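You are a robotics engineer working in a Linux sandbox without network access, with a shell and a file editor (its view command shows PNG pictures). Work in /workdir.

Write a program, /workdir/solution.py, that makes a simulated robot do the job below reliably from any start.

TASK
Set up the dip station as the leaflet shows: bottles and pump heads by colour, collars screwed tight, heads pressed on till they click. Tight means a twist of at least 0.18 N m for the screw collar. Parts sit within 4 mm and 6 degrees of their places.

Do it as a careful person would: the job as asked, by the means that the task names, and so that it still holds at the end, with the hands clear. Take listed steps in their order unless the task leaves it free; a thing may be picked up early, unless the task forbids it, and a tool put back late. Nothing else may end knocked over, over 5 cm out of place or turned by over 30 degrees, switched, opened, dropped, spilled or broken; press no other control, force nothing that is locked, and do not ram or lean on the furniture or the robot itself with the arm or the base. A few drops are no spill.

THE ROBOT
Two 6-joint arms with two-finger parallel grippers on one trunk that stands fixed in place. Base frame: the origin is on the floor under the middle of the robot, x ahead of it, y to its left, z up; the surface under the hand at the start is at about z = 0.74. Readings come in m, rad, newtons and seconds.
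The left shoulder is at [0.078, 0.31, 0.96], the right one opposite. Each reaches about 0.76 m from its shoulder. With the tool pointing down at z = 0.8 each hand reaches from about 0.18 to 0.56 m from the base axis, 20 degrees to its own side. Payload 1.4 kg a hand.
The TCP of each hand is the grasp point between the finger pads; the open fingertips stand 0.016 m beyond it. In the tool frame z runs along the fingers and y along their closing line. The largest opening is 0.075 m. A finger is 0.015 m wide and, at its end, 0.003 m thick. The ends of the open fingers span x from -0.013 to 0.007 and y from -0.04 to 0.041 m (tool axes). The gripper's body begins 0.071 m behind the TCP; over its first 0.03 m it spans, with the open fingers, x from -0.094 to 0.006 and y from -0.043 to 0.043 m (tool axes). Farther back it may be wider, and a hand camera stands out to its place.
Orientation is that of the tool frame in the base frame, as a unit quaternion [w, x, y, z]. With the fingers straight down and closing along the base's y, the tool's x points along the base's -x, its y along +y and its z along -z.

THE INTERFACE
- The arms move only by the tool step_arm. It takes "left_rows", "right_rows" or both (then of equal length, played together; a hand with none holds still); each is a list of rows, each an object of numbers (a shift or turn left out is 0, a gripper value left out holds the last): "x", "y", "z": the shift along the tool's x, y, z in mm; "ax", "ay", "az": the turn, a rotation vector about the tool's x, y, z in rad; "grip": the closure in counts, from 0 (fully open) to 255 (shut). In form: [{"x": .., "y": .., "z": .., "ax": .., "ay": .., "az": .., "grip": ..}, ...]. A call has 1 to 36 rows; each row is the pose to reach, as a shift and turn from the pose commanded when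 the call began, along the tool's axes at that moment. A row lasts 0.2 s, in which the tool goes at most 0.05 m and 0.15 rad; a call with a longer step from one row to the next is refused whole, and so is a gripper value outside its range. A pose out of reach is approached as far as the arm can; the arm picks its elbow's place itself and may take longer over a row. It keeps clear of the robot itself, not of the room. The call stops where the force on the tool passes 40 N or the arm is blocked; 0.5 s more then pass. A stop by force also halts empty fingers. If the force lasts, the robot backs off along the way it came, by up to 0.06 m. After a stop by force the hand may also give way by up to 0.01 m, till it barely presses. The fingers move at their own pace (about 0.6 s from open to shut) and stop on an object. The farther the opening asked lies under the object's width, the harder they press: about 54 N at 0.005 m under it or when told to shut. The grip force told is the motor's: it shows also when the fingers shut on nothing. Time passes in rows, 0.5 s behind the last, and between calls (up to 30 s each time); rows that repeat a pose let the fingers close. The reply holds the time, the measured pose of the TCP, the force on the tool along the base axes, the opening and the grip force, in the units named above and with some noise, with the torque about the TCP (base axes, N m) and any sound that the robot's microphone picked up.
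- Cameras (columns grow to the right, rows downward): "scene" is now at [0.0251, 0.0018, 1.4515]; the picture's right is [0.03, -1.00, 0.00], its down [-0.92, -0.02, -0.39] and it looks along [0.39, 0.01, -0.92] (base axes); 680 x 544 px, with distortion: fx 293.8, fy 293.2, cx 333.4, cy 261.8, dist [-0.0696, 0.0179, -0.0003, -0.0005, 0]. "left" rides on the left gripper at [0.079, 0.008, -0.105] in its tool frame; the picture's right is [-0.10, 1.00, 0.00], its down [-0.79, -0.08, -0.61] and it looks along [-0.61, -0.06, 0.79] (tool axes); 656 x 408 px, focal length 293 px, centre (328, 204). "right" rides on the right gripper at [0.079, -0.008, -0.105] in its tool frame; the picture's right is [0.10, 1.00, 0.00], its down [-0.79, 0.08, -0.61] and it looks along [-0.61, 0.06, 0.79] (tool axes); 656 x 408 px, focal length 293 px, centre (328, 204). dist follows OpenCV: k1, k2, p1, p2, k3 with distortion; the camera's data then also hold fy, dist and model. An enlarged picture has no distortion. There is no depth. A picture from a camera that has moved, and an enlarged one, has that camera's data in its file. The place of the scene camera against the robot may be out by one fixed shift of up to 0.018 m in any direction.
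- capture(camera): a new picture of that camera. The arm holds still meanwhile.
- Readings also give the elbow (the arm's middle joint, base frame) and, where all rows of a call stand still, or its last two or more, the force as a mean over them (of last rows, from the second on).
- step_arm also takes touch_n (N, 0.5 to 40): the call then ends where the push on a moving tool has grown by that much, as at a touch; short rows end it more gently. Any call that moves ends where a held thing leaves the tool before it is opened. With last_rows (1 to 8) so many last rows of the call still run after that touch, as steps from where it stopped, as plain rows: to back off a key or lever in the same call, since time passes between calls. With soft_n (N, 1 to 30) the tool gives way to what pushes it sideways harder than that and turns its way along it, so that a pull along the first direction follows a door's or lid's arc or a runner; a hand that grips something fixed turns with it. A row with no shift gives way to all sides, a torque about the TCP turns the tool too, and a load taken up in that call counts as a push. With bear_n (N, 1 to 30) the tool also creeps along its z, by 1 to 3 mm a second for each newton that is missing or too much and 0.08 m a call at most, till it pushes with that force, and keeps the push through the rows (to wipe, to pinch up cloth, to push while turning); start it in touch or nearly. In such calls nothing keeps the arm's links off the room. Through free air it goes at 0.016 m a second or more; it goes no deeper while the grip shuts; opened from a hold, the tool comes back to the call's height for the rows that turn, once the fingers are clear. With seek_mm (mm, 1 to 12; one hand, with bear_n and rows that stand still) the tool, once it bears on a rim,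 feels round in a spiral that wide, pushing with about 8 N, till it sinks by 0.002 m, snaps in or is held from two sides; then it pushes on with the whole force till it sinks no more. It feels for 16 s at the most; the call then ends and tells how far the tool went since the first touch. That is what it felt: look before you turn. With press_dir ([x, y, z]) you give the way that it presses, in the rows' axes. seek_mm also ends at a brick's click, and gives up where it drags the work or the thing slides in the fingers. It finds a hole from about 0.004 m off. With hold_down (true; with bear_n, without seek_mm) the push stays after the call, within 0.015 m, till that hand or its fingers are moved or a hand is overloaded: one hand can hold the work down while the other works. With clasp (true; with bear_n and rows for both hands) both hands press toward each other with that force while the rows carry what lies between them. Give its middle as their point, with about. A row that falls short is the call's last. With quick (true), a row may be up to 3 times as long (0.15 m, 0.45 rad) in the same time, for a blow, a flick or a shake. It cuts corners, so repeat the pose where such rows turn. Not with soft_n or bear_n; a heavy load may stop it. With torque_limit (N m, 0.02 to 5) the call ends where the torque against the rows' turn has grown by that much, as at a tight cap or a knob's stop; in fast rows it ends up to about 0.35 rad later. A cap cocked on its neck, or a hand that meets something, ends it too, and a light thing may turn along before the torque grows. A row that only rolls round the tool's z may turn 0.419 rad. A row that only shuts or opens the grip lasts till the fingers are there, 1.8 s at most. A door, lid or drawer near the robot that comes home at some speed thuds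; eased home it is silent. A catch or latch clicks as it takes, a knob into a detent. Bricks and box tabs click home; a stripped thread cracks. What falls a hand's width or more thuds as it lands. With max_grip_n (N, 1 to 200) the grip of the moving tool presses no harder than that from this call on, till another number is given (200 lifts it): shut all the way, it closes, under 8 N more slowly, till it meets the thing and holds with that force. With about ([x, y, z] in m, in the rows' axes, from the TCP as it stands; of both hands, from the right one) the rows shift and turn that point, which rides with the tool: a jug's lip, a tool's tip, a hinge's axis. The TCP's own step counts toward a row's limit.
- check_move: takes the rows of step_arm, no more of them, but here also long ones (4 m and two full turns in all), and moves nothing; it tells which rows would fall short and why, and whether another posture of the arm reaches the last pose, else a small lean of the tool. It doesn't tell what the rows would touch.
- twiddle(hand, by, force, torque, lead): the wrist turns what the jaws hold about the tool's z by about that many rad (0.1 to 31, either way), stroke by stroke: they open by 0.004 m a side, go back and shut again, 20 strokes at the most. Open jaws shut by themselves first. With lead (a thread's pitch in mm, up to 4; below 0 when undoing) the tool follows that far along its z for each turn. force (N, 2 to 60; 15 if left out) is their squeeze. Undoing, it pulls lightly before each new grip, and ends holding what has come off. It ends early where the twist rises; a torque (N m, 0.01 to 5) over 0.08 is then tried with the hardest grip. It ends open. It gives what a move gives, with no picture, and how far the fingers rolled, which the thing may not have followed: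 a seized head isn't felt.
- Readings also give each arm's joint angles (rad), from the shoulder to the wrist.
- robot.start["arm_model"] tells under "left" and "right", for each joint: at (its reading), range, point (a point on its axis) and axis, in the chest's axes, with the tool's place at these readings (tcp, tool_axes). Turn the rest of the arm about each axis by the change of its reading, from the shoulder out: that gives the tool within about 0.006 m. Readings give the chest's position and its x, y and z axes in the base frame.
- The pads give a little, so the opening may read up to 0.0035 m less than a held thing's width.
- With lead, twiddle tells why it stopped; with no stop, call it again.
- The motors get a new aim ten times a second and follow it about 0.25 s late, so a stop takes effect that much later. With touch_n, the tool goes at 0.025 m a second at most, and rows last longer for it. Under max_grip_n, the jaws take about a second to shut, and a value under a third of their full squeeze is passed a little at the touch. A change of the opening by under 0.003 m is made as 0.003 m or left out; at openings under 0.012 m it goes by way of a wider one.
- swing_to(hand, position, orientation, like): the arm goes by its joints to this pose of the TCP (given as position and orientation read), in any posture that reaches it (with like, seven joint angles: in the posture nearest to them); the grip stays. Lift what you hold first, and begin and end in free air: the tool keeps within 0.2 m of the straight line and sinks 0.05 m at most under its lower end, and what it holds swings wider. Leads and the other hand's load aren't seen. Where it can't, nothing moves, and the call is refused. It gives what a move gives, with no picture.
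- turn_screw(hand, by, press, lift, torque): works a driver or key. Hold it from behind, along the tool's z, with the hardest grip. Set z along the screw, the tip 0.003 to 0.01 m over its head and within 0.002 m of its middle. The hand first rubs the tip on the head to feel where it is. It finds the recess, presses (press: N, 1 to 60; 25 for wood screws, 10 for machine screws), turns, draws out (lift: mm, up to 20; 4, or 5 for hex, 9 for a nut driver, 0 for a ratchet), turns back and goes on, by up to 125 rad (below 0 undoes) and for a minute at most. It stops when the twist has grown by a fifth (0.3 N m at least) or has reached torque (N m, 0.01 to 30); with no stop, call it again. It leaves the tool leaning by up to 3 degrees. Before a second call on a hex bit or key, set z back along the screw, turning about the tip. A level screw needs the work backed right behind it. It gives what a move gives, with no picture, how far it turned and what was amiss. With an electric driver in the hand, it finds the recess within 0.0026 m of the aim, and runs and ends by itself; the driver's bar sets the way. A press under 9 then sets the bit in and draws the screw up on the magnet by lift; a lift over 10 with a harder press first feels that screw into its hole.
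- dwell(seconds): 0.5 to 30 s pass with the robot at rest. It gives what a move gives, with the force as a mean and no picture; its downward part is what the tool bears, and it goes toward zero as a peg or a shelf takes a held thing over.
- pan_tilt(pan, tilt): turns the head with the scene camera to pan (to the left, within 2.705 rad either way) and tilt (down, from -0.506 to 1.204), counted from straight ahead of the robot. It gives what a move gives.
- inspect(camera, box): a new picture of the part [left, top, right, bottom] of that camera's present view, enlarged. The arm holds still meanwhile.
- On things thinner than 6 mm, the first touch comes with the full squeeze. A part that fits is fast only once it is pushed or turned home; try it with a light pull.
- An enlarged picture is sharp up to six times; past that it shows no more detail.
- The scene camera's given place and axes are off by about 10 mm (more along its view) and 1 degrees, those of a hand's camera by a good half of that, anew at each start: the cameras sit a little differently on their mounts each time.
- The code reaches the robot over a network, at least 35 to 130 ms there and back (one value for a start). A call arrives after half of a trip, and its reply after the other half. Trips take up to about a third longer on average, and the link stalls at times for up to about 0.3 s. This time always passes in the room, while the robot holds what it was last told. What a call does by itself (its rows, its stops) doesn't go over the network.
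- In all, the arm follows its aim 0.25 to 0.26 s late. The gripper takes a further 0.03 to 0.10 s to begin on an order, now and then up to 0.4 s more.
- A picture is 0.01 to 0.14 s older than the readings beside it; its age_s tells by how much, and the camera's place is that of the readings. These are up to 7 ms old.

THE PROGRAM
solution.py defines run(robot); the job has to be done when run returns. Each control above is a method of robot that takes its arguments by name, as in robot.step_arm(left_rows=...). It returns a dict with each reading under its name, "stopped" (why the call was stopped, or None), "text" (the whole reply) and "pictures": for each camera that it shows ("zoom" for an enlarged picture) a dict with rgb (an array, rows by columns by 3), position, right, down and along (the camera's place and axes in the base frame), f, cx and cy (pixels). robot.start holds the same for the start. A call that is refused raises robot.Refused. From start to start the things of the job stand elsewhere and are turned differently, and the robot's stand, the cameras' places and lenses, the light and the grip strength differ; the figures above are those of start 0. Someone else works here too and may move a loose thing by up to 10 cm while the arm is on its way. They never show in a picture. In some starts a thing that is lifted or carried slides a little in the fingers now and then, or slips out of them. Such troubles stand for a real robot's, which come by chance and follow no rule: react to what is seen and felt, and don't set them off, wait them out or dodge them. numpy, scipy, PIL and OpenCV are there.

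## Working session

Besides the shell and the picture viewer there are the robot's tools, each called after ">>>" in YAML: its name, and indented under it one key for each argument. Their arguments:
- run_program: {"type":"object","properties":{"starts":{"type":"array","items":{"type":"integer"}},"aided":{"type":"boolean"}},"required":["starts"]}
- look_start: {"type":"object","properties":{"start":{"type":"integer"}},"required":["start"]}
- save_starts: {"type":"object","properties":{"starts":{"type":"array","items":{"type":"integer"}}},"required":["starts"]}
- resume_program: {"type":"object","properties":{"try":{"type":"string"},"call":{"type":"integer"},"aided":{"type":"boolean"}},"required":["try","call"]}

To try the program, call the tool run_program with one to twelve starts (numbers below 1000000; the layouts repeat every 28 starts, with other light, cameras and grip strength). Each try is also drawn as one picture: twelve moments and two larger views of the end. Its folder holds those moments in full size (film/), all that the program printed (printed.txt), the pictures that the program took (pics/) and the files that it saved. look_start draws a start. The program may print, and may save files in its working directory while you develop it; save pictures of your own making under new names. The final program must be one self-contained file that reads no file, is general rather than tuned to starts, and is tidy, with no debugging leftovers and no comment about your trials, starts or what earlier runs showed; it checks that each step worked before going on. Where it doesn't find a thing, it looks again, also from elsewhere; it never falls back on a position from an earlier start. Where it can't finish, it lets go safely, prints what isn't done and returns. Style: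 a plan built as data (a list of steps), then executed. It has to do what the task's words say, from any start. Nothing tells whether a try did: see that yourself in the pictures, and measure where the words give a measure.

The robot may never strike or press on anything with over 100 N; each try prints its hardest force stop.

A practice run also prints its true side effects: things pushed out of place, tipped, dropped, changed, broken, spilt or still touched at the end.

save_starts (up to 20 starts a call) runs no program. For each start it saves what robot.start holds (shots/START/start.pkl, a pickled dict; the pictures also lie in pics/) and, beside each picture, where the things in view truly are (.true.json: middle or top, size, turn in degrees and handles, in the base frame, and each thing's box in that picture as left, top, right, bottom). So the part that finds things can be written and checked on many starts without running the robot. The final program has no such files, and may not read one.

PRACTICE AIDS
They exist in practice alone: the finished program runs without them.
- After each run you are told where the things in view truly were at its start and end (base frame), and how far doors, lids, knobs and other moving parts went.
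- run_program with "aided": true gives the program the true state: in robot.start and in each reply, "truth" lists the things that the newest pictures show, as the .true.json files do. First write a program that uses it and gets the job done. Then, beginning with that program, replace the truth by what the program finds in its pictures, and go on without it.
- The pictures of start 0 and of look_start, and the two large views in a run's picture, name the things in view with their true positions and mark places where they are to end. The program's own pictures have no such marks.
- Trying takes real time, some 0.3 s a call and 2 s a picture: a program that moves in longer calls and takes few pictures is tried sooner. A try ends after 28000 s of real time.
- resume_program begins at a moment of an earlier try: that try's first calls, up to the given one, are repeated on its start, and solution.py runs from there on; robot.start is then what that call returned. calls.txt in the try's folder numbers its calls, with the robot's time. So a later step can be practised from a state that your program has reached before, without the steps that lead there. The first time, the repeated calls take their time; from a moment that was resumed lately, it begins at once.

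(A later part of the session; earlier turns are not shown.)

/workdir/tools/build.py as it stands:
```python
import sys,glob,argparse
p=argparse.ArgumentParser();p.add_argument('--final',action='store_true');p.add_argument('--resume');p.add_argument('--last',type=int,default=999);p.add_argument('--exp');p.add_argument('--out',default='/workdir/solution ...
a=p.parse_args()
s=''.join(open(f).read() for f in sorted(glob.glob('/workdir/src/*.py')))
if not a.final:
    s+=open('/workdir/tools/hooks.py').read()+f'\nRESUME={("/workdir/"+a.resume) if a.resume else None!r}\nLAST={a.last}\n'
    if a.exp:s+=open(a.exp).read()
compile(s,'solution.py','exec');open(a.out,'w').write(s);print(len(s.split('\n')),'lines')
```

```bash
cd /workdir; cat src/a_math.py src/b_solid.py src/c_models.py
```

```text
from collections import namedtuple
from copy import copy
from itertools import permutations, product

import cv2
import numpy as np
from scipy.linalg import block_diag
from scipy.ndimage import distance_transform_edt, gaussian_filter
from scipy.spatial import ConvexHull
from scipy.spatial.transform import Rotation

MM = 1e-3
DEG = np.pi / 180
UP = np.array([0., 0., 1.])


# ---------------------------------------------------------------- poses

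def turn(vector):
    return Rotation.from_rotvec(np.asarray(vector, float)).as_matrix()


def turn_vector(matrix):
    return Rotation.from_matrix(matrix).as_rotvec()


def pose(position=(0, 0, 0), axes=None):
    out = np.eye(4)
    out[:3, 3] = position
    if axes is not None:
        out[:3, :3] = axes
    return out


def upright(position, yaw=0.):
    return pose(position, turn(UP * yaw))


def inverse(p):
    return pose(-p[:3, :3].T @ p[:3, 3], p[:3, :3].T)


def apply(p, points):
    return np.asarray(points) @ p[:3, :3].T + p[:3, 3]


def nudged(p, change):
    """A pose shifted by change[:3] and turned about its own origin by change[3:] (outer axes)."""
    return pose(p[:3, 3] + change[:3], turn(change[3:]) @ p[:3, :3])


def shifted(p, shift):
    return pose(p[:3, 3] + shift, p[:3, :3])


def difference(a, b):
    """The change that nudges b into a."""
    return np.r_[a[:3, 3] - b[:3, 3], turn_vector(a[:3, :3] @ b[:3, :3].T)]


def tool_axes(heading, lean):
    """Fingers pointing down, leaning out by `lean` toward `heading`, closing along a level line."""
    return turn(UP * heading) @ turn([0, -lean, 0]) @ np.diag([-1., 1., -1.])


def yaw_of(p):
    return np.arctan2(p[1, 0] - p[0, 1], p[0, 0] + p[1, 1])


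def tilt_of(p):
    return np.arccos(np.clip(p[2, 2], -1, 1))


def wrap(angle, period=2 * np.pi):
    return (angle + period / 2) % period - period / 2


def norm(v):
    return np.linalg.norm(v, axis=-1)


def unit(v):
    return v / np.maximum(norm(v), 1e-12)[..., None]


# ---------------------------------------------------------------- shapes

PAINTS = ('any', 'hole', 'table', 'finger', 'black', 'red', 'yellow', 'green', 'white', 'wood', 'steel')
TELLING = range(PAINTS.index('black'), len(PAINTS))


class Solid:
    """A convex piece of one paint, from its corner points in mm. Its edges are looked for unless mute."""

    def __init__(self, points, paint, mute=False):
        points = np.asarray(points, float) * MM
        hull = ConvexHull(points)
        self.points = points[hull.vertices]
        self.paint, self.mute = PAINTS.index(paint), mute
        _, first = np.unique(np.round(hull.equations * [1e4, 1e4, 1e4, 1e5]), axis=0, return_index=True)
        self.planes = hull.equations[first]
        self.low, self.high = points.min(0), points.max(0)
        self.centre = (self.low + self.high) / 2
        self.radius = norm(points - self.centre).max()
        face = np.repeat(np.arange(len(hull.simplices)), 3)
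        other = hull.neighbors.ravel()
        ends = np.stack([np.roll(hull.simplices, -k, 1).ravel() for k in (1, 2)], 1)
        left, right = hull.equations[face, :3], hull.equations[other, :3]
        keep = (face < other) & (np.sum(left * right, 1) < 1 - 1e-7)
        self.edges = np.hstack([points[ends[:, 0]], points[ends[:, 1]], left, right])[keep]


def box(x, y, z, paint, **options):
    return Solid([(a, b, c) for a in x for b in y for c in z], paint, **options)


def lathe(profile, paint, sides=24, at=(0, 0), **options):
    """A round piece from (radius, height) pairs."""
    angles = np.arange(sides) * 2 * np.pi / sides
    grow = 2 / (1 + np.cos(np.pi / sides))
    return Solid([(at[0] + grow * r * np.cos(a), at[1] + grow * r * np.sin(a), z)
                  for r, z in profile for a in angles], paint, **options)


def rounded_box(x, y, z, radius, paint, bevels=(0, 0)):
    """A box with round upright edges, whose lower and upper edges are rounded by the bevels."""
    steps = np.radians([0, 30, 60, 90])
    rings = [(radius - bevel * (1 - np.cos(a)), level + inward * bevel * (1 - np.sin(a)))
             for level, inward, bevel in zip(z, (1, -1), bevels) for a in steps]
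    points = [(cx + sx * r * np.cos(a), cy + sy * r * np.sin(a), height) for r, height in rings for a in steps
              for sx, cx in ((-1, x[0] + radius), (1, x[1] - radius)) for sy, cy in ((-1, y[0] + radius), (1, y[1] - radius))]
    return Solid(np.unique(np.round(points, 6), axis=0), paint)


def walls(x, y, z, thickness, paint, **options):
    """Four walls whose outer faces span x and y."""
    return [box((x[0], x[0] + thickness), y, z, paint, **options), box((x[1] - thickness, x[1]), y, z, paint, **options),
            box(x, (y[0], y[0] + thickness), z, paint, **options), box(x, (y[1] - thickness, y[1]), z, paint, **options)]


class Frame:
    """A place, given in its parent's axes, and the solids that ride on it."""

    def __init__(self, name, solids=(), local=None, parent=None):
        self.name, self.solids, self.parent = name, list(solids), parent
        self.local = np.eye(4) if local is None else local

    @property
    def world(self):
        return self.local if self.parent is None else self.parent.world @ self.local

    @property
    def position(self):
        return self.world[:3, 3]

    def chain(self):
        return [self] + (self.parent.chain() if self.parent else [])

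    def hand_to(self, parent):
        world = self.world
        self.parent = parent
        self.local = world if parent is None else inverse(parent.world) @ world


def cast(frames, eye, rays):
    """What each unit ray from the eye meets first: distance, normal, paint, frame and solid numbers."""
    count = len(rays)
    distance, normal = np.full(count, np.inf), np.zeros((count, 3))
    paint, owner, piece = np.zeros(count, int), np.full(count, -1), np.full(count, -1)
    for i, frame in enumerate(frames):
        world = frame.world
        origin, local = apply(inverse(world), eye), rays @ world[:3, :3]
        for j, solid in enumerate(frame.solids):
            to_centre = solid.centre - origin
            gap = to_centre @ to_centre - solid.radius ** 2
            near = np.flatnonzero(local @ to_centre > np.sqrt(gap)) if gap > 0 else np.arange(count)
            if not len(near):
                continue
            height = solid.planes[:, :3] @ origin + solid.planes[:, 3]
            slope = local[near] @ solid.planes[:, :3].T
            slope[np.abs(slope) < 1e-12] = 1e-12
            along = -height / slope
            entries = np.where(slope < 0, along, -np.inf)
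            face = entries.argmax(1)
            enter = entries[np.arange(len(near)), face]
            hit = (enter > 0) & (enter <= np.where(slope > 0, along, np.inf).min(1)) & (enter < distance[near] - 1e-7)
            near = near[hit]
            distance[near], normal[near] = enter[hit], solid.planes[face[hit], :3] @ world[:3, :3].T
            paint[near], owner[near], piece[near] = solid.paint, i, j
    return distance, normal, paint, owner, piece


def gaps(frames, points, cap=0.06):
    """How far each point is from the nearest solid at least, up to a cap."""
    out = np.full(len(points), cap)
    for frame in frames:
        local = apply(inverse(frame.world), points)
        low, high = np.min([s.low for s in frame.solids], 0), np.max([s.high for s in frame.solids], 0)
        close = np.flatnonzero(np.all((local > low - cap) & (local < high + cap), 1))
        local = local[close]
        for solid in frame.solids:
            near = np.all((local > solid.low - cap) & (local < solid.high + cap), 1)
            gap = (local[near] @ solid.planes[:, :3].T + solid.planes[:, 3]).max(1)
            out[close[near]] = np.minimum(out[close[near]], gap)
    return out


def skin(solids, spacing):
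    """Points along the solids' edges, about this far apart."""
    edges = np.vstack([solid.edges for solid in solids])
    points = np.vstack([np.linspace(e[:3], e[3:6], int(norm(e[3:6] - e[:3]) / spacing) + 2) for e in edges])
    return points[np.unique(np.round(points / spacing), axis=0, return_index=True)[1]]


# ---------------------------------------------------------------- the things of the job (mm, origin at the foot)

COLOURS = ('red', 'yellow', 'green')
POCKET_Y = (85, 0, -85)
RACK_Y = (60, 0, -60)
PLATE_TOP, POCKET_TOP, RECESS_X, RECESS_TOP = 6, 46.3, -67.7, 14
NECK_TOP, FLANGE, BARREL_TOP, STEM_TOP, RACK_TOP = 122, 110, 132, 152, 120
THREAD_START, THREAD_END, SOCKET = 116, 110, 10
LEAD = 3 * MM / (2 * np.pi)
TWIST, FIRM_TWIST = 0.58, 0.36


def station_solids(labels):
    solids = [box((-104.8, 35.3), (-134.9, 134.9), (0, PLATE_TOP), 'black'),
              box((-47.3, -22.6), (-157, 157), (0, 3), 'black'),
              *walls((RECESS_X - 29.5, RECESS_X + 29.5), (-114.4, 114.4), (PLATE_TOP, RECESS_TOP), 4, 'black')]
    for y, colour in zip(POCKET_Y, labels):
        solids += walls((-30.5, 30.5), (y - 30.5, y + 30.5), (PLATE_TOP, POCKET_TOP), 6, 'black')
        solids.append(box((-30.7, -29.5), (y - 26.2, y + 26.2), (26, 44.4), colour))
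    return solids


def bottle_solids(colour):
    return [rounded_box((-24, 24), (-24, 24), (0, 102), 5.4, colour, bevels=(1, 5)),
            lathe([(13.3, 102), (13.3, NECK_TOP)], colour), lathe([(9.2, 121), (9.2, 122.05)], 'hole'),
            box((-24.2, 24.2), (-18.1, 18.1), (49.6, 90.4), 'white'), box((-18.1, 18.1), (-24.2, 24.2), (49.6, 90.4), 'white')]


def head_solids(colour):
    """The spout points along -x."""
    cap = [(14, 20.5), (14.7, 20.8), (15, 21.5), (15, 23), (14.7, 23.7), (14, 24)]
    return [lathe([(12.9, 0), (12.9, 21)], colour), lathe(cap, colour), lathe([(4.8, -.05), (4.8, 1)], 'hole', 16),
            rounded_box((-47.8, 0), (-3.5, 3.5), (14, 20.8), 1.3, colour, bevels=(1.2, 1.2)),
            rounded_box((-47.8, -41), (-3.4, 3.4), (8.7, 14.3), 1.3, colour, bevels=(1.2, 1.2))]


RACK = [box((-35, 35), (-100, 100), (0, 3.9), 'wood'), box((-21.7, 21.7), (-99.8, 99.8), (111.8, 119.6), 'wood'),
        *(box((-21.7, 21.7), (side * 90.2, side * 99.8), (3.9, 119.6), 'wood') for side in (-1, 1))]
PUMP = [lathe([(3, 0), (3, 69.3)], 'white', 12), lathe([(3, 69.3), (7.9, 79.5), (7.9, FLANGE)], 'white'),
        lathe([(13, FLANGE), (13, 111.8)], 'white'), lathe([(6.9, 111.8), (6.9, BARREL_TOP - 1), (6, BARREL_TOP)], 'white'),
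        lathe([(4.45, BARREL_TOP), (4.45, STEM_TOP - 1), (3.6, STEM_TOP)], 'white', 16)]
COLLAR = [lathe([(18.9, 0), (18.9, 18)], 'white'), lathe([(7.5, 17), (7.5, 18.05)], 'hole'), lathe([(14.5, -.05), (14.5, 1)], 'hole')]
PAN = [rounded_box((-25, 25), (-110, 110), (0, 24), 6, 'steel', bevels=(5, 0))]
OPEN_PAN = [box((-24, 24), (-109, 109), (0, 4), 'steel', mute=True), *walls((-25, 25), (-110, 110), (4, 24), 2, 'steel', mute=True)]
PALM = [box((-94, 2), (-43, 43), (-101, -70), 'finger', mute=True)]

# A pinch closes on a middle across a width, from some headings or else along the thing's axis; the tips reach past the middle.
# One far from the thing's weight is worth less.
Pinch = namedtuple('Pinch', 'middle width headings reaches worth', defaults=(np.arange(0, 360, 15), (7, 3), 1))
SQUARE = (0, 90, 180, 270)
PINCHES = {'pan': [Pinch((0, y, 21), 50, (90, 270)) for y in (-40, 0, 40)],
           'bottle': [*(Pinch((0, 0, z), 48, SQUARE, (15, 0)) for z in (25, 55, 85)), Pinch((0, 0, 112), 26.6)],
           'pump': [Pinch((0, 0, 125.5), 13.8), Pinch((0, 0, 92), 15.8), Pinch((0, 0, 144), 8.9),
                    *(Pinch((0, 0, z), 6, reaches=(3.5,), worth=0.3 + z / 200) for z in (12, 55))],
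           'collar': [*(Pinch((0, 0, z), 37.6) for z in (5.5, 12.5)), Pinch((0, 0, 9), 18, None, (5, -6))],
           'head': [*(Pinch((0, 0, z), 28) for z in (5, 9, 15)), Pinch((0, 0, 12), 24, None, (5, -3)),
                    Pinch((-16.4, 0, 18), 62.8, (90, 270), (3,)), Pinch((-27, 0, 17.4), 7, (0, 180)),
                    Pinch((-29, 0, 17.4), 7, None, (6, 3), 0.6)]}

# period: the turn after which a thing looks the same. To be fitted, it is pinched across a width, at one height from its top
# side and at another from below, from some headings, with its axis through a point of the tool. Fallen, a side is down.
# The pan is pinched short of its axis and with little lean, so that the far finger's thick part goes between two pockets.
Kind = namedtuple('Kind', 'period width height low headings point sides short lean', defaults=(0, np.pi))
TIP, ALL_ROUND = np.array([-3, 0, 9]) * MM, np.arange(0, 360, 15)
KINDS = {'station': Kind(360, 0, 0, 0, (), TIP, ()), 'rack': Kind(180, 0, 0, 0, (), TIP, ()),
         'pan': Kind(180, 50 * MM, 21 * MM, 21 * MM, (90, 270), TIP, (), 15 * MM, 40 * DEG),
         'bottle': Kind(90, 48 * MM, 78 * MM, 60 * MM, SQUARE, np.array([-4, 0, 1]) * MM, [(1, 0, 0)]),
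         'pump': Kind(15, 13.8 * MM, 125.5 * MM, 125.5 * MM, ALL_ROUND, TIP, [(1, 0, -.09)]),
         'collar': Kind(15, 37.6 * MM, 12.5 * MM, 5.5 * MM, ALL_ROUND, TIP, [(1, 0, 0), (0, 0, 1)]),
         'head': Kind(360, 28 * MM, 15 * MM, 9 * MM, ALL_ROUND, TIP, [(-.22, .97, -.095), (-.22, -.97, -.095), (0, 0, 1)])}


def finger_solids(side, with_bar):
    """One finger in tool axes, its pad at y = 0; side is the sign of y in which it opens."""
    knee = [(6.5, .5, -12.7), (6.5, 6.9, -12.7), (-29.2, .5, -12.7), (-29.2, 4.5, -12.7)]
    tip = [(5.9, .5, 14), (5.9, 2.8, 14), (-5.9, .5, 16), (-5.9, 1.8, 16), (3, .5, 16), (3, 1.8, 16),
           (-11.9, .5, 9.8), (-11.9, 2.5, 9.8)]
    root = [(6.5, 3.5, -51.2), (6.5, 22.8, -51.2), (-58.8, 2.3, -51.2), (-58.8, 12.5, -51.2),
            (6.5, 3.5, -60), (6.5, 23, -60), (-65.6, 2.3, -60), (-65.6, 14.5, -60)]
    return [*(Solid(np.array(points) * [1, side, 1], 'finger') for points in (tip + knee, knee + root)),
            box((-70, 7.5), (-36 * side * with_bar, 24 * side), (-76 if with_bar else -63, -58), 'finger', mute=True)]


# Each paint's range of redness, blueness and brightness against the grey fingers, and how sharply that range ends.
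SHADES = {'table': ((-.24, .1, 3.9), (-.12, .24, 5.5), (.04, .04, .2)),
          'black': ((-.09, -.05, 2.3), (.03, .1, 4.5), (.04, .04, .2)),
          'finger': ((-.07, -.05, 2.5), (.04, .08, 4.6), (.04, .04, .2)),
          'red': ((.6, -.45, 3), (2, .3, 5.2), (.2, .2, .2)),
          'yellow': ((.12, -2.8, 3), (.5, -.65, 5.3), (.08, .2, .2)),
          'green': ((-1.4, -1, 3), (-.4, -.2, 5.1), (.12, .1, .2)),
          'white': ((-.06, -.13, 4.3), (.07, .05, 5.8), (.04, .04, .2)),
          'steel': ((-.2, -.2, 3.5), (.08, .2, 5.8), (.04, .04, .2)),
          'wood': ((.13, -.55, 3.6), (.35, -.22, 5.2), (.06, .08, .2))}
SHADE_LOW, SHADE_HIGH, SHADE_SLACK = (
    np.array([SHADES.get(paint, ((-9,) * 3, (9,) * 3, (1,) * 3))[k] for paint in PAINTS], float) for k in range(3))
FINGER_BRIGHTNESS = 4.25
```

```bash
cd /workdir; cat src/e_arm.py
```

```text
# ---------------------------------------------------------------- arms

JOINTS = [0, 1, 3, 4, 5, 6]
FRICTION = np.array([1.2, 5.5, 1.5, 11, 10, 7.5]) * 1e-3
BACKLASH = np.array([2.7, 1.6, 1, 1, 2.5, 1]) * 1e-3
COMPLIANCE = np.array([5, 5, 4, 85, 85, 85]) * 1e-3
RUN_UP = np.array([3, 11, 8, -17, 8, 8]) * 1e-3
FULL_OPENING = 75 * MM
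LOST, SEEN, SURE = range(3)


class Trouble(Exception):
    """A step didn't work; it may be tried again."""


class Linkage:
    """An arm as the robot describes it: a turning base, three parallel joints, a wrist swing and a roll."""

    def __init__(self, model, chest):
        points = apply(chest, np.array(model['point'])[JOINTS])
        axes = unit(np.array(model['axis'])[JOINTS]) @ chest[:3, :3].T
        tool = chest @ pose(model['tcp'], Rotation.from_matrix(np.array(model['tool_axes']).T).as_matrix())
        wrist = points[4] + axes[4] * ((points[5] - points[4]) @ axes[4])
        self.base = np.r_[points[0, :2], points[1, 2]]
        self.lengths = norm(np.diff([self.base, *points[1:4], wrist], axis=0))
        self.wrist = apply(inverse(tool), wrist)
        start = self.angles(tool[None])[0]
        senses = np.sign(np.sum(axes * [difference(p, tool)[3:] for p in self.reach(start + 0.1 * np.eye(6))[0]], 1))
        self.limits = np.sort(start + senses * (np.array(model['range']).T - model['at'])[:, JOINTS], 0)

    def reach(self, angles):
        """Tool poses for rows of joint angles, and the places of shoulder, elbow, wrist pitch and wrist."""
        slopes = np.c_[np.full(len(angles), np.pi / 2), np.cumsum(angles[:, 1:4], 1)]
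        out = np.c_[np.cos(angles[:, 0]), np.sin(angles[:, 0]), np.zeros(len(angles))]
        links = np.sin(slopes)[..., None] * out[:, None] + np.cos(slopes)[..., None] * UP
        joints = self.base + np.cumsum(links * self.lengths[:, None], 1)
        poses = np.tile(np.eye(4), (len(angles), 1, 1))
        poses[:, :3, :3] = Rotation.from_euler('ZYX', np.c_[angles[:, 0], slopes[:, 3], angles[:, 4]]).as_matrix() @ \
            turn(angles[:, 5:] * UP)
        poses[:, :3, 3] = joints[:, 3] - poses[:, :3, :3] @ self.wrist
        return poses, joints

    def angles(self, poses):
        """Joint angles for tool poses; the elbow is straight for those out of reach."""
        inset, upper, lower, last = self.lengths
        wrist = poses[:, :3, 3] + poses[:, :3, :3] @ self.wrist - self.base
        heading = np.arctan2(wrist[:, 1], wrist[:, 0])
        axes = turn(-heading[:, None] * UP) @ poses[:, :3, :3]
        slope = np.arctan2(axes[:, 0, 2], axes[:, 2, 2]) % (2 * np.pi)
        out, up = norm(wrist[:, :2]) - inset - last * np.sin(slope), wrist[:, 2] - last * np.cos(slope)
        bend = np.arccos(np.clip((out ** 2 + up ** 2 - upper ** 2 - lower ** 2) / (2 * upper * lower), -1, 1))
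        shoulder = np.arctan2(out, up) - np.arctan2(lower * np.sin(bend), upper + lower * np.cos(bend))
        return np.c_[heading, shoulder, bend, slope - shoulder - bend, -np.arcsin(np.clip(axes[:, 1, 2], -1, 1)),
                     np.arctan2(axes[:, 1, 0], axes[:, 1, 1])]

    def room(self, angles):
        """How far each posture is from a joint's limit or a straight elbow, in rad."""
        limit = np.minimum(angles - self.limits[0], self.limits[1] - angles).min(1)
        return np.minimum(limit, np.minimum((angles[:, 2] - 0.2) / 2, 1.3 - np.abs(angles[:, 4])))

    def sag(self, angles, calibration):
        """What the joints truly stand beyond their readings: an offset, and a give under the arm's weight."""
        poses, joints = self.reach(angles)
        out = poses[:, None, :3, 3] - joints
        side = np.c_[-np.sin(angles[:, 0]), np.cos(angles[:, 0]), np.zeros(len(angles))]
        axes = np.stack([side, side, side, unit(np.cross(side, joints[:, 3] - joints[:, 2]))], 1)
        return calibration[:6] - np.pad(np.cross(axes, out)[..., 2] * calibration[6:10], ((0, 0), (1, 1)))

    def true_poses(self, angles, calibration):
        base, tool = self.misplacement(calibration)
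        return base @ self.reach(angles + self.sag(angles, calibration))[0] @ tool

    def read_angles(self, poses, calibration):
        """The joint readings at which the tool truly stands at these poses."""
        base, tool = self.misplacement(calibration)
        angles = self.angles(inverse(base) @ poses @ inverse(tool))
        readings = angles - self.sag(angles - calibration[:6], calibration)
        readings[angles[:, 2] == 0, 2] = 0
        return readings

    def misplacement(self, calibration):
        return nudged(pose(self.base), calibration[10:16]) @ pose(-self.base), nudged(np.eye(4), calibration[16:])

    def sensitivity(self, angles, calibration):
        """How the true pose changes with each number of the calibration."""
        here = self.true_poses(angles[None], calibration)[0]
        return np.array([difference(self.true_poses(angles[None], calibration + step)[0], here)
                         for step in np.eye(len(calibration)) * 1e-5]).T / 1e-5

    def calibration_spread(self):
        """Joint offsets, gives, and misplacements of base and tool; the base makes up for the offsets near the robot."""
        root = block_diag(np.diag([.7, 1, 1, 3.5, 2.5, 3]) * DEG, np.eye(4) * 0.025, spread((5, 5, 8), .5), spread(1, .25))
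        home = self.angles(pose(self.base + [.26, 0, .05], tool_axes(0, 0))[None])[0]
        root[10:13, :10] = -self.sensitivity(home, np.zeros(len(root)))[:3, :10] @ root[:10, :10]
        return root


class Belief:
    """The joint covariance of all that is estimated, in named blocks."""

    def __init__(self):
        self.blocks, self.covariance = {}, np.zeros((0, 0))

    def loosen(self, key, root, keep=1.):
        """Scales what is known about a block by keep, and adds doubt."""
        if key not in self.blocks:
            self.blocks[key] = slice(len(self.covariance), len(self.covariance) + len(root))
            self.covariance = np.pad(self.covariance, (0, len(root)))
        block = self.blocks[key]
        self.covariance[block] *= keep
        self.covariance[:, block] *= keep
        self.covariance[block, block] += root @ root.T

    def rows(self, parts):
        """A pose's change as a linear map of the whole state, from its map of each block."""
        out = np.zeros((6, len(self.covariance)))
        for key, part in parts.items():
            out[:, self.blocks[key]] = part
        return out


class Hand:
    """One arm: where its tool truly is, and how to move it there."""

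    SLACK, JOLT = spread(1, 0.2), spread(0.6, 0.1)

    def __init__(self, robot, side, belief, hands):
        self.robot, self.side, self.belief, self.hands = robot, side, belief, hands
        start = robot.start
        self.sign = 1 if side == 'left' else -1
        self.linkage = Linkage(start['arm_model'][side], pose(start['chest position'], np.array(start['chest axes']).T))
        self.frame = Frame(side, PALM)
        self.fingers = [Frame('finger', finger_solids(s, s == self.sign), parent=self.frame) for s in (1, -1)]
        lens = start['pictures'][side]
        self.lens = np.array(lens['rgb'].shape[1::-1]), lens['f'], np.array([lens['cx'], lens['cy']])
        self.told_mount = inverse(self.told_pose(start)) @ camera_pose(lens)
        self.camera = Frame('camera', local=self.told_mount, parent=self.frame)
        self.tint, self.held = np.zeros(3), None
        root = self.linkage.calibration_spread()
        self.calibration, self.slack, self.backlash, self.drift = np.zeros(len(root)), np.zeros(6), np.zeros(6), np.zeros(6)
        belief.loosen(self, root)
        belief.loosen(self.frame, self.SLACK)
        self.angles = self.readings = self.aim = self.linkage.angles(self.told_pose(start)[None])[0]
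        self.read(start)

    @property
    def pose(self):
        return self.frame.local

    def told_pose(self, reply):
        w, x, y, z = reply[self.side + '_orientation']
        return pose(reply[self.side + '_position'], Rotation.from_quat([x, y, z, w]).as_matrix())

    def locate(self, told, aims=()):
        """Takes in a reading of the tool's pose, reached by way of these joint aims."""
        readings, way, run = self.linkage.angles(told[None])[0], [self.readings], np.zeros(6)
        for aim in aims:
            way.append(np.clip(way[-1], aim + self.drift - FRICTION, aim + self.drift + FRICTION))
            run = np.where((way[-1] - way[-2]) * run < 0, 0, run) + way[-1] - way[-2]
        self.run = np.where(np.abs(run) > 0.008, run, run + readings - way[-1])
        way = [self.readings, *np.where(np.abs(way - way[-1]) < 0.008, readings, way)[1:], readings]
        for step in np.diff(way, axis=0):
            self.backlash = np.clip(self.backlash - step, -BACKLASH, BACKLASH)
        moved = np.abs(way - self.readings).max()
        keep = np.exp(-moved / 0.25)
        self.belief.loosen(self.frame, self.SLACK * np.sqrt(1 - keep ** 2) + self.JOLT * min(moved / 0.006, 1) * keep, keep)
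        self.readings, self.angles, self.slack = readings, readings + self.backlash, self.slack * keep
        self.frame.local = nudged(self.linkage.true_poses(self.angles[None], self.calibration)[0], self.slack)

    def read(self, reply, aims=()):
        self.locate(self.told_pose(reply), aims)
        self.opening = reply[self.side + '_opening']
        self.force = np.array(reply.get(self.side + '_mean force', reply[self.side + '_force']), float)
        self.torque = np.array(reply[self.side + '_torque'], float)
        for finger, side in zip(self.fingers, (1, -1)):
            finger.local = pose([0, side * self.opening / 2, 0])

    def dependence(self):
        return {self: self.linkage.sensitivity(self.angles, self.calibration), self.frame: np.eye(6)}

    def correct(self, change):
        """Takes in a change of what is believed; what the calibration doesn't explain of it counts as slack."""
        self.frame.local = nudged(self.pose, self.belief.rows(self.dependence()) @ change)
        self.calibration = self.calibration + change[self.belief.blocks[self]]
        self.slack = difference(self.pose, self.linkage.true_poses(self.angles[None], self.calibration)[0])

    def call(self, name, aims=(), **arguments):
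        try:
            reply = getattr(self.robot, name)(**arguments)
        except self.robot.Refused as refusal:
            raise Trouble(f'the robot refused a call: {refusal}') from None
        for hand in self.hands:
            if hand.side + '_orientation' in reply:
                hand.read(reply, aims if hand is self and not reply['stopped'] else ())
        return reply

    def picture(self, zoom=None):
        """A new picture; round a point to zoom on, it is enlarged till a pixel there is under half a millimetre."""
        if zoom is None:
            data = self.call('capture', camera=self.side)['pictures'][self.side]
        else:
            (size, focal, centre), point = self.lens, apply(inverse(self.camera.world), zoom)
            half = size / 2 * np.clip(0.45 * MM * focal / point[2], 0.2, 1)
            middle = np.clip(point[:2] / point[2] * focal + centre, half, size - half)
            data = self.call('inspect', camera=self.side, box=[int(v) for v in (*middle - half, *middle + half)])['pictures']['zoom']
        self.locate(camera_pose(data) @ inverse(self.told_mount))
        fingers = [Frame('finger', f.solids, f.local, self.frame) for f in self.fingers]
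        return Picture(data, self.camera, [self.frame] + fingers, self.tint)

    def postures(self, poses):
        return self.linkage.read_angles(np.asarray(poses), self.calibration)

    def give(self, force):
        """How far the aim of each soft joint has to lie beyond it for the tool to push with a force and keep its pose."""
        here, *moved = self.linkage.reach(np.vstack([self.angles, self.angles + 1e-4 * np.eye(6)]))[0][:, :3, 3]
        return force @ (np.array(moved) - here).T / 1e-4 * COMPLIANCE

    def follow(self, path, opening=None, rest=1, run_up=False, pushes=(0, 0, 0), **options):
        """Plays true tool poses, leading each joint by its friction and backlash. What load there is stays, and pushes add
        to it. With a run-up, every joint slides into the last pose, and always from the same side."""
        band, postures = FRICTION + BACKLASH, list(self.postures([nudged(p, -self.slack) for p in path]))
        postures[-1:-1] = [postures[-1] - share * RUN_UP for share in (1, 1, 0.5)] * run_up
        self.aim, self.drift, aims, last = self.aim + self.drift, np.zeros(6), [], self.angles
        lead = np.clip((self.aim - self.angles) / band, -1, 1)
        for angles in postures:
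            lead, last = np.clip(lead + (angles - last) / 0.003, -1, 1), angles
            aims.append(angles + lead * band)
        aims = list(aims + self.give(np.array(pushes)))
        return self.play(aims + aims[-1:] * rest, opening, **options)

    def reckon(self, sliding):
        """Finds how far the aims that the joints follow have drifted from those kept here, by load and by the scatter of the
        robot's command. A joint that slides trails its aim by its friction; it also tells of those that stick."""
        low, high = (self.readings - self.aim + FRICTION * np.where(side * sliding < -0.0025, -side, side) for side in (-1, 1))
        miss = np.clip(self.drift, low, high) - self.drift
        tool = self.linkage.reach(self.readings[None])[0][0]
        scatter = self.linkage.angles(np.array([shifted(tool, shift) for shift in np.eye(3) * 0.7 * MM])) - self.readings
        covariance, telling = scatter.T @ scatter + np.diag(0.3 * FRICTION) ** 2, miss != 0
        change = covariance[:, telling] @ np.linalg.solve(covariance[telling][:, telling], miss[telling])
        self.drift = np.clip(self.drift + change, low, high)

    def play(self, aims, opening=None, **options):
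        """Plays joint aims as rows, split where they are too long, until a call is stopped."""
        ends, before = [self.aim, *aims], self.opening
        poses = self.linkage.reach(np.array(ends))[0]
        counts = [int(norm(difference(a, b).reshape(2, 3) / [[0.045], [0.135]]).max()) + 1 for a, b in zip(poses, poses[1:])]
        aims = [aim for a, b, count in zip(ends, aims, counts) for aim in np.linspace(a, b, count + 1)[1:]]
        for first in range(0, len(aims), 36):
            start, *poses = self.linkage.reach(np.array([self.aim, *aims[first:first + 36]]))[0]
            steps = [difference(inverse(start) @ p, np.eye(4)) * [1e3, 1e3, 1e3, 1, 1, 1] for p in poses]
            rows = [dict(zip(('x', 'y', 'z', 'ax', 'ay', 'az'), map(float, step))) for step in steps]
            if opening is not None:
                rows[0]['grip'] = int(np.clip(255 * (1 - opening / FULL_OPENING), 0, 255))
            if 'bear_n' in options:
                options['press_dir'] = [float(v) for v in -start[2, :3]]
            reply = self.call('step_arm', aims[first:first + 36], **{self.side + '_rows': rows}, **options)
            self.aim, stopped = aims[first + len(rows) - 1], reply['stopped'] or ''
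            if "row's line" in stopped:
                way = np.vstack([np.linspace(a, b, 8) for a, b in zip(aims, aims[1:] + aims[-1:])])
                self.aim = way[norm(self.linkage.reach(way)[0][:, :3, 3] - reply[self.side + '_position']).argmin()]
            elif stopped or 'bear_n' in options:
                self.aim, self.drift = self.readings, np.zeros(6)
            self.reckon(self.run * (not stopped))
            if stopped:
                break
        if self.held and self.opening < 1.8 * MM:
            thing, self.held = self.held, None
            thing.hand_to(None)
            thing.trust = LOST
            raise Trouble(f'the {thing.name} slipped out of the fingers')
        if self.held and self.opening < before - 8 * MM:
            raise Trouble(f'the {self.held.name} slid in the fingers')
        return reply

    def still(self, rows=1, opening=None, **options):
        return self.play([self.aim] * rows, opening, **options)

    def open_to(self, opening):
        if abs(opening - self.opening) > 3 * MM:
            self.still(2, min(opening, FULL_OPENING))

    def press(self, force):
        """Adds to the downward push."""
        return self.play([self.aim + share * self.give(-force * UP) for share in (0.5, 1, 1, 1)])

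    def move(self, goal, step=0.02, **options):
        reply = self.follow(between(self.pose, goal, step), **options)
        if any(word in (reply['stopped'] or '') for word in ('passed its limit', 'blocked')):
            raise Trouble(f'the {self.side} hand ran into something')
        return reply

    def settle(self, goal, tolerance, tries):
        """Brings the tool, or the foot of what it holds, onto a goal close by."""
        point = self.held.local if self.held else np.eye(4)
        for _ in range(tries):
            if norm(difference(goal @ point, self.pose @ point) * [1, 1, .35, .04, .04, .06]) < tolerance:
                break
            self.move(goal, run_up=True)


def camera_pose(data):
    return pose(data['position'], Rotation.from_matrix(np.array([data['right'], data['down'], data['along']]).T).as_matrix())


def between(a, b, step, long_way=False):
    """Poses on the straight way from a to b, b included; the turn about the upright is made apart from the rest."""
    spin = yaw_of(b[:3, :3] @ a[:3, :3].T)
    lean = turn_vector(turn(-UP * spin) @ b[:3, :3] @ a[:3, :3].T)
    spin -= long_way * np.sign(spin) * 2 * np.pi
    count = int(max(norm(b[:3, 3] - a[:3, 3]), 0.3 * (abs(spin) + norm(lean))) / step) + 1
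    shares = np.arange(1, count + 1)[:, None] / count
    poses = np.tile(np.eye(4), (count, 1, 1))
    poses[:, :3, 3] = a[:3, 3] + shares * (b[:3, 3] - a[:3, 3])
    poses[:, :3, :3] = turn(shares * spin * UP) @ turn(shares * lean) @ a[:3, :3]
    return poses
```

```bash
cd /workdir; cat src/f_scene.py
```

```text
# ---------------------------------------------------------------- the scene

TABLE, FAR = 0.74, 0.7
SHAPE_ERROR = spread(0.15, 0.1)

Sighting = namedtuple('Sighting', 'change certainty share count weakest match ground shown present missing')


class Thing(Frame):
    """A part: trust tells how well its place is known, haunts where it may sit other than on the table."""

    def __init__(self, kind, solids, colour=None):
        super().__init__(f'{colour} {kind}' if colour else kind, solids)
        self.kind, self.colour, self.trust, self.seated, self.haunts = KINDS[kind], colour, LOST, False, []
        self.skin, self.pinches, self.vain_searches = skin(solids, 9 * MM), PINCHES.get(kind), 0

    @property
    def points(self):
        return apply(self.world, self.skin)

    @property
    def loose(self):
        """Whether it lies about, free to be moved. A tall thing off the table is in a pocket or a hole."""
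        return len(self.kind.headings) > 0 and not self.seated and not self.parent and \
            (self.kind.height < 50 * MM or self.points[:, 2].min() < TABLE + 3 * MM)

    def doubt(self, shift, rise, tilt, spin):
        """A spread in mm and degrees; a round thing's turn about its own axis can't be seen, and is left alone."""
        root, axis = spread((shift, shift, rise), (tilt, tilt, spin)), self.world[:3, 2]
        if self.kind.period < 30:
            root[3:] -= np.outer(axis, axis) @ root[3:]
        root[:3] += np.cross(root[3:].T, axis * [1, 1, 0] * -self.skin[:, 2].max() / 2).T
        return root

    def on_table(self, shift, spin):
        return self.doubt(shift, 0.1, 0.03, spin) if tilt_of(self.world) < DEG else self.doubt(shift, 0.7, 1.5, spin)

    def in_grip(self, shift, swing):
        """A spread in tool axes: between the pads a thing may slide, swing about their line and, if round, spin."""
        lever = self.local[:3, 3] - self.kind.point
        spin = self.local[:3, 2] * (self.kind.period == 360) * 3 * swing * DEG
        root = np.c_[spread((shift, .3, shift), (.4, swing, .4)), np.r_[0, 0, 0, spin]]
        root[:3] += np.cross(root[3:].T, lever).T
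        return root

    def resting(self, side):
        """Its pose on a level top at the origin, with this side down."""
        axes = Rotation.align_vectors([-UP], [unit(np.array(side, float))])[0].as_matrix()
        corners = np.vstack([solid.points for solid in self.solids]) @ axes.T
        return pose(np.r_[-axes[:2, 2] * self.skin[:, 2].max() / 2, -corners[:, 2].min()], axes)

    def toppled(self, place):
        """Where it comes to rest on the table when it is let go in this pose."""
        spins = [upright((0, 0, 0), yaw * DEG) for yaw in range(0, 360, self.kind.period)]
        rests = [rest @ spin for rest in map(self.resting, [-UP, *self.kind.sides]) for spin in spins]
        rest = max(rests, key=lambda rest: round(rest[2, :3] @ place[2, :3], 6))
        rest = upright((0, 0, TABLE), yaw_of(place[:3, :3] @ rest[:3, :3].T)) @ rest
        return shifted(rest, (apply(place, self.skin) - apply(rest, self.skin)).mean(0) * [1, 1, 0])

    def rests(self, fallen=False):
        """The ways it may stand on the table, or lie if it may have fallen, as finely turned as its length asks."""
        if not len(self.kind.headings):
            return [upright((0, 0, 0), yaw * DEG) for yaw in range(-20, 21, 5)]
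        rests = []
        for side in [-UP, *self.kind.sides * fallen]:
            rest, period = self.resting(side), self.kind.period if abs(side[2]) == 1 else 360
            step = max(10 * MM / norm(apply(rest, self.skin)[:, :2]).max() / DEG, 5)
            rests += [upright((0, 0, 0), yaw * DEG) @ rest for yaw in np.linspace(0, period, int(period / step) + 1, endpoint=False)]
        return rests

    def sits(self, seat):
        """Whether it is believed to be home in a seat."""
        miss = difference(self.world @ pose(UP * self.kind.height), seat @ pose(UP * self.kind.height))
        askew = abs(wrap(yaw_of(inverse(seat) @ self.world), self.kind.period * DEG)) * (self.kind.period > 30)
        return norm(miss[:2]) < 3.5 * MM and abs(miss[2]) < 2.5 * MM and max(tilt_of(self.world), askew) < 4 * DEG


class Scene:
    """What is known of the things and the arms, and how pictures add to it."""

    def __init__(self, robot):
        self.belief, self.hands = Belief(), []
        self.hands += [Hand(robot, side, self.belief, self.hands) for side in ('left', 'right')]
        self.table = Frame('table', [box((200, 1000 * FAR), (-500, 500), (-20, 0), 'table', mute=True),
                                     box((-500, 1500), (-1000, 1000), (-200, -.1), 'any', mute=True)], pose(UP * TABLE))
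        self.station, self.rack = Thing('station', station_solids(['any'] * 3)), Thing('rack', RACK)
        self.pan = Thing('pan', PAN)
        self.bottles = {colour: Thing('bottle', bottle_solids(colour), colour) for colour in COLOURS}
        self.heads = {colour: Thing('head', head_solids(colour), colour) for colour in COLOURS}
        self.pumps, self.collars = [Thing('pump', PUMP) for _ in range(3)], [Thing('collar', COLLAR) for _ in range(3)]
        self.things = [self.station, self.rack, *self.bottles.values(), self.pan, *self.collars, *self.heads.values(),
                       *self.pumps]
        self.label_votes, self.surveyed = np.zeros((3, 3)), False

    def known(self, *but):
        return [thing for thing in self.things if thing.trust and thing not in but]

    def place(self, thing, place, doubt):
        """Sets what is believed of a thing's place anew."""
        thing.parent, thing.local, thing.trust = None, place, max(thing.trust, SEEN)
        self.belief.loosen(thing, doubt, keep=0)

    def pick_up(self, hand, thing, grasp):
        """Takes a thing as held in a grasp: the pads have centred it, and squared it to their faces."""
        thing.hand_to(hand.frame)
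        hand.held, thing.seated = thing, False
        middle = thing.local @ grasp @ pose(thing.kind.point)
        middle = nudged(middle, np.r_[0, -middle[1, 3], 0, np.cross(middle[:3, 1], [0, 1, 0])])
        thing.local = middle @ inverse(grasp @ pose(thing.kind.point))
        self.belief.loosen(thing, thing.in_grip(2, 1), keep=0)
        self.belief.loosen(hand.frame, 2 * hand.SLACK)

    def calibrate_camera(self, hand):
        """Finds how the camera sits on the gripper, and its tint, from the fingers at three openings."""
        pictures = []
        for opening in (25 * MM, 50 * MM, FULL_OPENING):
            hand.still(3, opening)
            pictures.append(hand.picture())
        seen = pictures[-1]
        inner = cv2.erode(seen.covered(seen.gripper[1:]), np.ones((41, 41))) > 0
        hand.tint[:] = (np.median(shade(seen.rgb[inner]), 0) - UP * FINGER_BRIGHTNESS) * [1, 1, .5]
        fingers = [finger for picture in pictures for finger in picture.gripper[1:]]
        fit = Fit(pictures, [], fingers, [hand.camera], spread(7, .45))
        if fit.support()[0] < 0.4:
            fit.undo()
            raise Trouble(f"the {hand.side} camera doesn't show its fingers as expected")

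    def sight(self, pictures, wanted, chief=None):
        """What the pictures tell, by the wanted things' edges, of all that is believed. Changes nothing."""
        cameras = [picture.frame.parent for picture in pictures]
        hands = [hand for hand in self.hands if hand.frame in cameras or hand.held in wanted]
        rows = np.vstack([self.belief.rows(hand.dependence()) for hand in hands] + [
            self.belief.rows({thing: np.kron(np.eye(2), thing.parent.world[:3, :3] if thing.parent else np.eye(3))})
            for thing in wanted[::-1]])
        shared = rows @ self.belief.covariance
        root = np.linalg.cholesky(shared @ rows.T + np.kron(np.eye(len(rows) // 6), SHAPE_ERROR ** 2))
        frames = [self.table] + self.known() + [part for hand in self.hands if hand.frame not in cameras
                                                for part in (hand.frame, *hand.fingers)]
        fit = Fit(pictures, frames, wanted, [hand.frame for hand in hands] + wanted[::-1], root)
        colours = max(paint_match(picture, frames, wanted[0]) for picture in pictures)
        fit.undo()
        gain = np.linalg.solve(root, shared).T
        shares = {thing: fit.support(thing)[0] for thing in wanted if list(fit.owner).count(thing) > 15}
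        return Sighting(gain @ fit.state, gain @ (np.eye(len(root)) - fit.covariance) @ gain.T, *fit.support(chief),
                        fit.weakest(), *colours, [t for t in shares if shares[t] > 0.55], [t for t in shares if shares[t] < 0.35])

    def accept(self, sighting):
        self.belief.covariance -= sighting.certainty
        for thing in self.known():
            thing.local = nudged(thing.local, sighting.change[self.belief.blocks[thing]])
        for hand in self.hands:
            hand.correct(sighting.change)

    def look(self, hand, focus=None, zoom=None):
        """Takes a picture, enlarged round a point if one is given, and sharpens by it all but the focus."""
        pictures = [hand.picture(zoom)]
        landmarks = [thing for thing in self.known(focus) if any(p.shows(apply(thing.world, thing.skin)) for p in pictures)]
        if landmarks:
            sighting = self.sight(pictures, landmarks)
            if sighting.share > 0.45 and sighting.count > 50:
                self.accept(sighting)
                for thing in sighting.present:
                    thing.trust = SURE
                for thing in sighting.missing:
                    if (thing.loose or thing is self.rack and not self.surveyed) and zoom is None:
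                        self.find_again(pictures[0], thing)
        return pictures

    def confirm(self, pictures, thing, wider, *beside):
        """True if a thing shows about where it is believed to be, or within a wider spread; its place is then sharpened.
        What is held is also looked for lower down, as it may have slid."""
        believed, covariance = thing.local, self.belief.covariance.copy()
        trials = [(0.12, believed, covariance, self.sight(pictures, [thing, *beside], thing))]
        self.belief.covariance = covariance.copy()
        self.belief.loosen(thing, wider)
        above = thing.points[:, 2].max() - apply(thing.parent.world, thing.kind.point)[2] if thing.parent else 0
        for slide in np.arange(0, np.clip(above, 0.001, 0.04), 0.008):
            if slide and max(trial[3].share * trial[3].match for trial in trials) > 0.5:
                break
            thing.local = shifted(believed, -slide * (thing.parent.world[2, :3] if thing.parent else UP))
            trials.append((0, thing.local, self.belief.covariance, self.sight(pictures, [thing, *beside], thing)))
        _, thing.local, self.belief.covariance, sighting = max(trials, key=lambda t: t[0] + t[3].share + t[3].weakest + t[3].match)
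        good = sighting.share > 0.45 and sighting.count >= 12 and sighting.match > 0.6
        if good:
            self.accept(sighting)
            thing.trust = SURE
        else:
            thing.local, self.belief.covariance = believed, covariance
        return good

    def find_again(self, picture, thing):
        """Searches round the place of a thing that doesn't show there. Not found, it keeps that place with less trust."""
        before, trust = thing.world, thing.trust
        if tilt_of(before) > 5 * DEG or not self.find(picture, thing, before[:2, 3], (0.12, 0.12)):
            thing.local = before
            self.place(thing, before, thing.on_table(1.5, 1.5))
            thing.trust = trust - 1

    def find(self, picture, thing, centre=(0.47, 0), span=(0.24, 0.54)):
        """Searches a picture for a thing that stands on the table. Far out, the leaflet could pass for a colourless one."""
        thing.trust, before, trials = LOST, thing.local, []
        for place in scan(picture, thing.solids, thing.rests(), self.known(), np.r_[centre, TABLE], span):
            thing.local = place
            doubt = thing.on_table(9, 8)
            self.place(thing, place, doubt)
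            sighting = self.sight([picture], [thing])
            there = apply(nudged(place, sighting.change[self.belief.blocks[thing]]), thing.skin)
            share, ground, shown = (0.7, 0.8, 0.8) if thing is self.pan else (0.55, 0.5, 0.55)
            good = sighting.share > share and sighting.weakest > 0.35 and sighting.count >= 15 and sighting.match > 0.7 and \
                sighting.ground > ground and sighting.shown > shown and gaps(self.known(thing), there).min() > -3 * MM and \
                (thing.colour is not None or there[:, 0].max() < FAR)
            trials.append((good * sighting.share * sighting.match * np.sqrt(sighting.shown), place, doubt, sighting))
        merit, place, doubt, sighting = max(trials, key=lambda trial: trial[0], default=(0,) * 4)
        if merit:
            self.place(thing, place, doubt)
            self.accept(sighting)
        else:
            thing.local, thing.trust = before, LOST
        return bool(merit)

    def trace(self, hand, zoom=None):
        picture, = self.look(hand, zoom=zoom)
        return Trace(picture, [self.table] + self.known())

    def spots(self, traces, thing):
        """Where, on the table or on other things, the traces agree best on a lost thing's paint."""
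        cell, spots = 6 * MM, []
        grid = np.moveaxis(np.mgrid[0.2:FAR + 0.03:cell, -0.55:0.55:cell, TABLE + cell / 2:TABLE + 0.19:cell], 0, -1)
        gap = gaps([self.table] + self.known(), grid.reshape(-1, 3), 0.03).reshape(grid.shape[:3])
        votes = sum(trace.evidence(grid, thing.solids[0].paint) for trace in traces)
        votes = gaussian_filter(np.maximum(votes, -1) * (gap > 0) * (gap < 0.03), 1)
        votes[(grid[..., 0] > FAR - 0.02) & (thing is self.pan)] = 0
        votes[grid[..., 2] > TABLE + 0.06] *= 0.5
        while votes.max() > 0.3 and len(spots) < 8:
            spots.append(grid.reshape(-1, 3)[votes.argmax()])
            votes[norm(grid - spots[-1]) < 0.05] = 0
        return spots

    def in_pan(self, thing):
        """The poses in which a thing may lie in the pan, or jam aslant between its walls."""
        rests = thing.rests(True)
        rests += [pose(axes=turn([0, roll * DEG, 0])) @ rest for rest in rests if abs(rest[2, 2]) > 0.99 for roll in (-40, -25, 25, 40)]
        corners = [apply(rest, thing.skin) for rest in rests]
        places = [shifted(rest, [-points[:, 0].mean(), y * MM, 4 * MM - points[:, 2].min()])
                  for rest, points in zip(rests, corners) for y in range(-90, 91, 15)]
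        return [self.pan.world @ place for place in places if np.all(np.abs(apply(place, thing.skin))[:, :2] < (26 * MM, 115 * MM))]

    def identify(self, traces, thing, places):
        """Fits a thing to close pictures from each of these poses on, and takes the best if it is good."""
        pictures, frames, before, trials = [trace.picture for trace in traces], [self.table] + self.known(), thing.local, []
        points, normals, paints = surface(thing.solids)
        for place in places:
            thing.local = place
            root = block_diag(*[spread(.5, .08)] * len(pictures), thing.doubt(4, 3, 7, 7) + SHAPE_ERROR)
            fit = Fit(pictures, frames + [thing], [thing], [picture.frame for picture in pictures] + [thing], root)
            (share, count), there = fit.support(), apply(thing.world, points)
            if share > 0.5 and count > 50 and fit.weakest() > 0.3 and gaps(frames, there).min() < 5 * MM and \
                    max(paint_match(picture, frames, thing)[0] for picture in pictures) > 0.7:
                colour = np.mean([trace.evidence(there, paints, normals @ thing.world[:3, :3].T) for trace in traces])
                if count * (share + colour - 0.5) > 43:
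                    trials.append((count * (1.4 - 0.4 / share) * (2 + colour), thing.local))
                    DEV.setdefault('trials', {})[trials[-1][0]] = share, count, colour
            fit.undo()
        thing.local = before
        if trials:
            place = max(trials, key=lambda trial: trial[0])[1]
            lies = norm(apply(thing.toppled(place), points) - apply(place, points)).max() < 4.5 * MM
            thing.local, thing.trust = thing.toppled(place) if lies else place, SURE
            self.place(thing, thing.local, thing.on_table(2, 2) if lies else thing.doubt(2, 1.5, 2, 2))
            say('IDENTIFIED', thing.name, len(trials), 'of', len(places), '%.2f %d c%.2f' % DEV['trials'][max(t[0] for t in trials)], lies, 'tilt %.0f' % (tilt_of(thing.world) / DEG), rel(thing)[:3], truth_of(thing))
            for k, p in enumerate(pictures): p.frame.parent = Frame('ab'[k]); snap(p)
        return bool(trials)

    def recognise(self, traces, thing, spots):
        """Looks for a thing in close pictures: where it was or may have dropped in, at spots of its paint, and in the pan."""
        shows = lambda point: all(trace.picture.shows(point[None], 20) for trace in traces)
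        places = [place for place in (thing.world, *thing.haunts) if shows(apply(place, UP * thing.kind.height))]
        for spot in [spot for spot in spots if shows(spot)][:2]:
            places += guess_poses(traces, thing.solids, thing.rests(True), [self.table] + self.known(), spot)
        return self.identify(traces, thing, places) or self.pan.seated and not thing.colour and \
            self.identify(traces, thing, [place for place in self.in_pan(thing) if shows(place[:3, 3])])

    def take_stock(self, hand):
        """Takes a picture and searches it for all that hasn't been found yet. The pumps are expected in the rack."""
        picture, = self.look(hand)
        for thing in self.things:
            if not thing.trust and (thing is self.station or self.station.trust) and thing not in self.pumps:
                self.find(picture, thing)
        self.read_labels(picture)
        for pump, slot in zip(self.pumps, self.slots() if self.rack.trust else ()):
            if not pump.trust:
                self.place(pump, slot, spread((2, 2, .5), (.5, .5, 0)))

    def slots(self):
        return [self.rack.world @ pose(np.array([0, y, RACK_TOP - FLANGE]) * MM) for y in RACK_Y]

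    def read_labels(self, picture):
        """Adds up how well each pocket's label suits each colour."""
        if not self.station.trust:
            return
        eye, frames = picture.frame.position, [self.station] + self.known(self.station) + picture.gripper
        for votes, y in zip(self.label_votes, POCKET_Y):
            points = apply(self.station.world, np.array([(-30.7, y + dy, z) for dy in range(-22, 23, 4) for z in (28, 40)]) * MM)
            pixels, depth = picture.project(points)
            shows = (cast(frames, eye, unit(points - eye))[0] > norm(points - eye) - 2 * MM) & picture.inside(pixels) & (depth > 0)
            shades = shade(sample(picture.rgb, pixels)) - picture.tint
            votes += [likeness(shades, PAINTS.index(colour)) @ shows for colour in COLOURS]

    def labels(self):
        """The colours of the pockets from left to right, or None while they aren't clear."""
        order = max(permutations(range(3)), key=lambda order: self.label_votes[range(3), order].sum())
        votes = self.label_votes[range(3), order]
        return [COLOURS[k] for k in order] if np.all(votes > 5 + 0.6 * self.label_votes.sum(1)) else None
```

```bash
cd /workdir; cp -r src /tmp/src_053; python tools/build.py; ls runs | tail -5
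```

```text
2325 lines
051_start57
051_start62
051_start63
051_start64
052_start61
```

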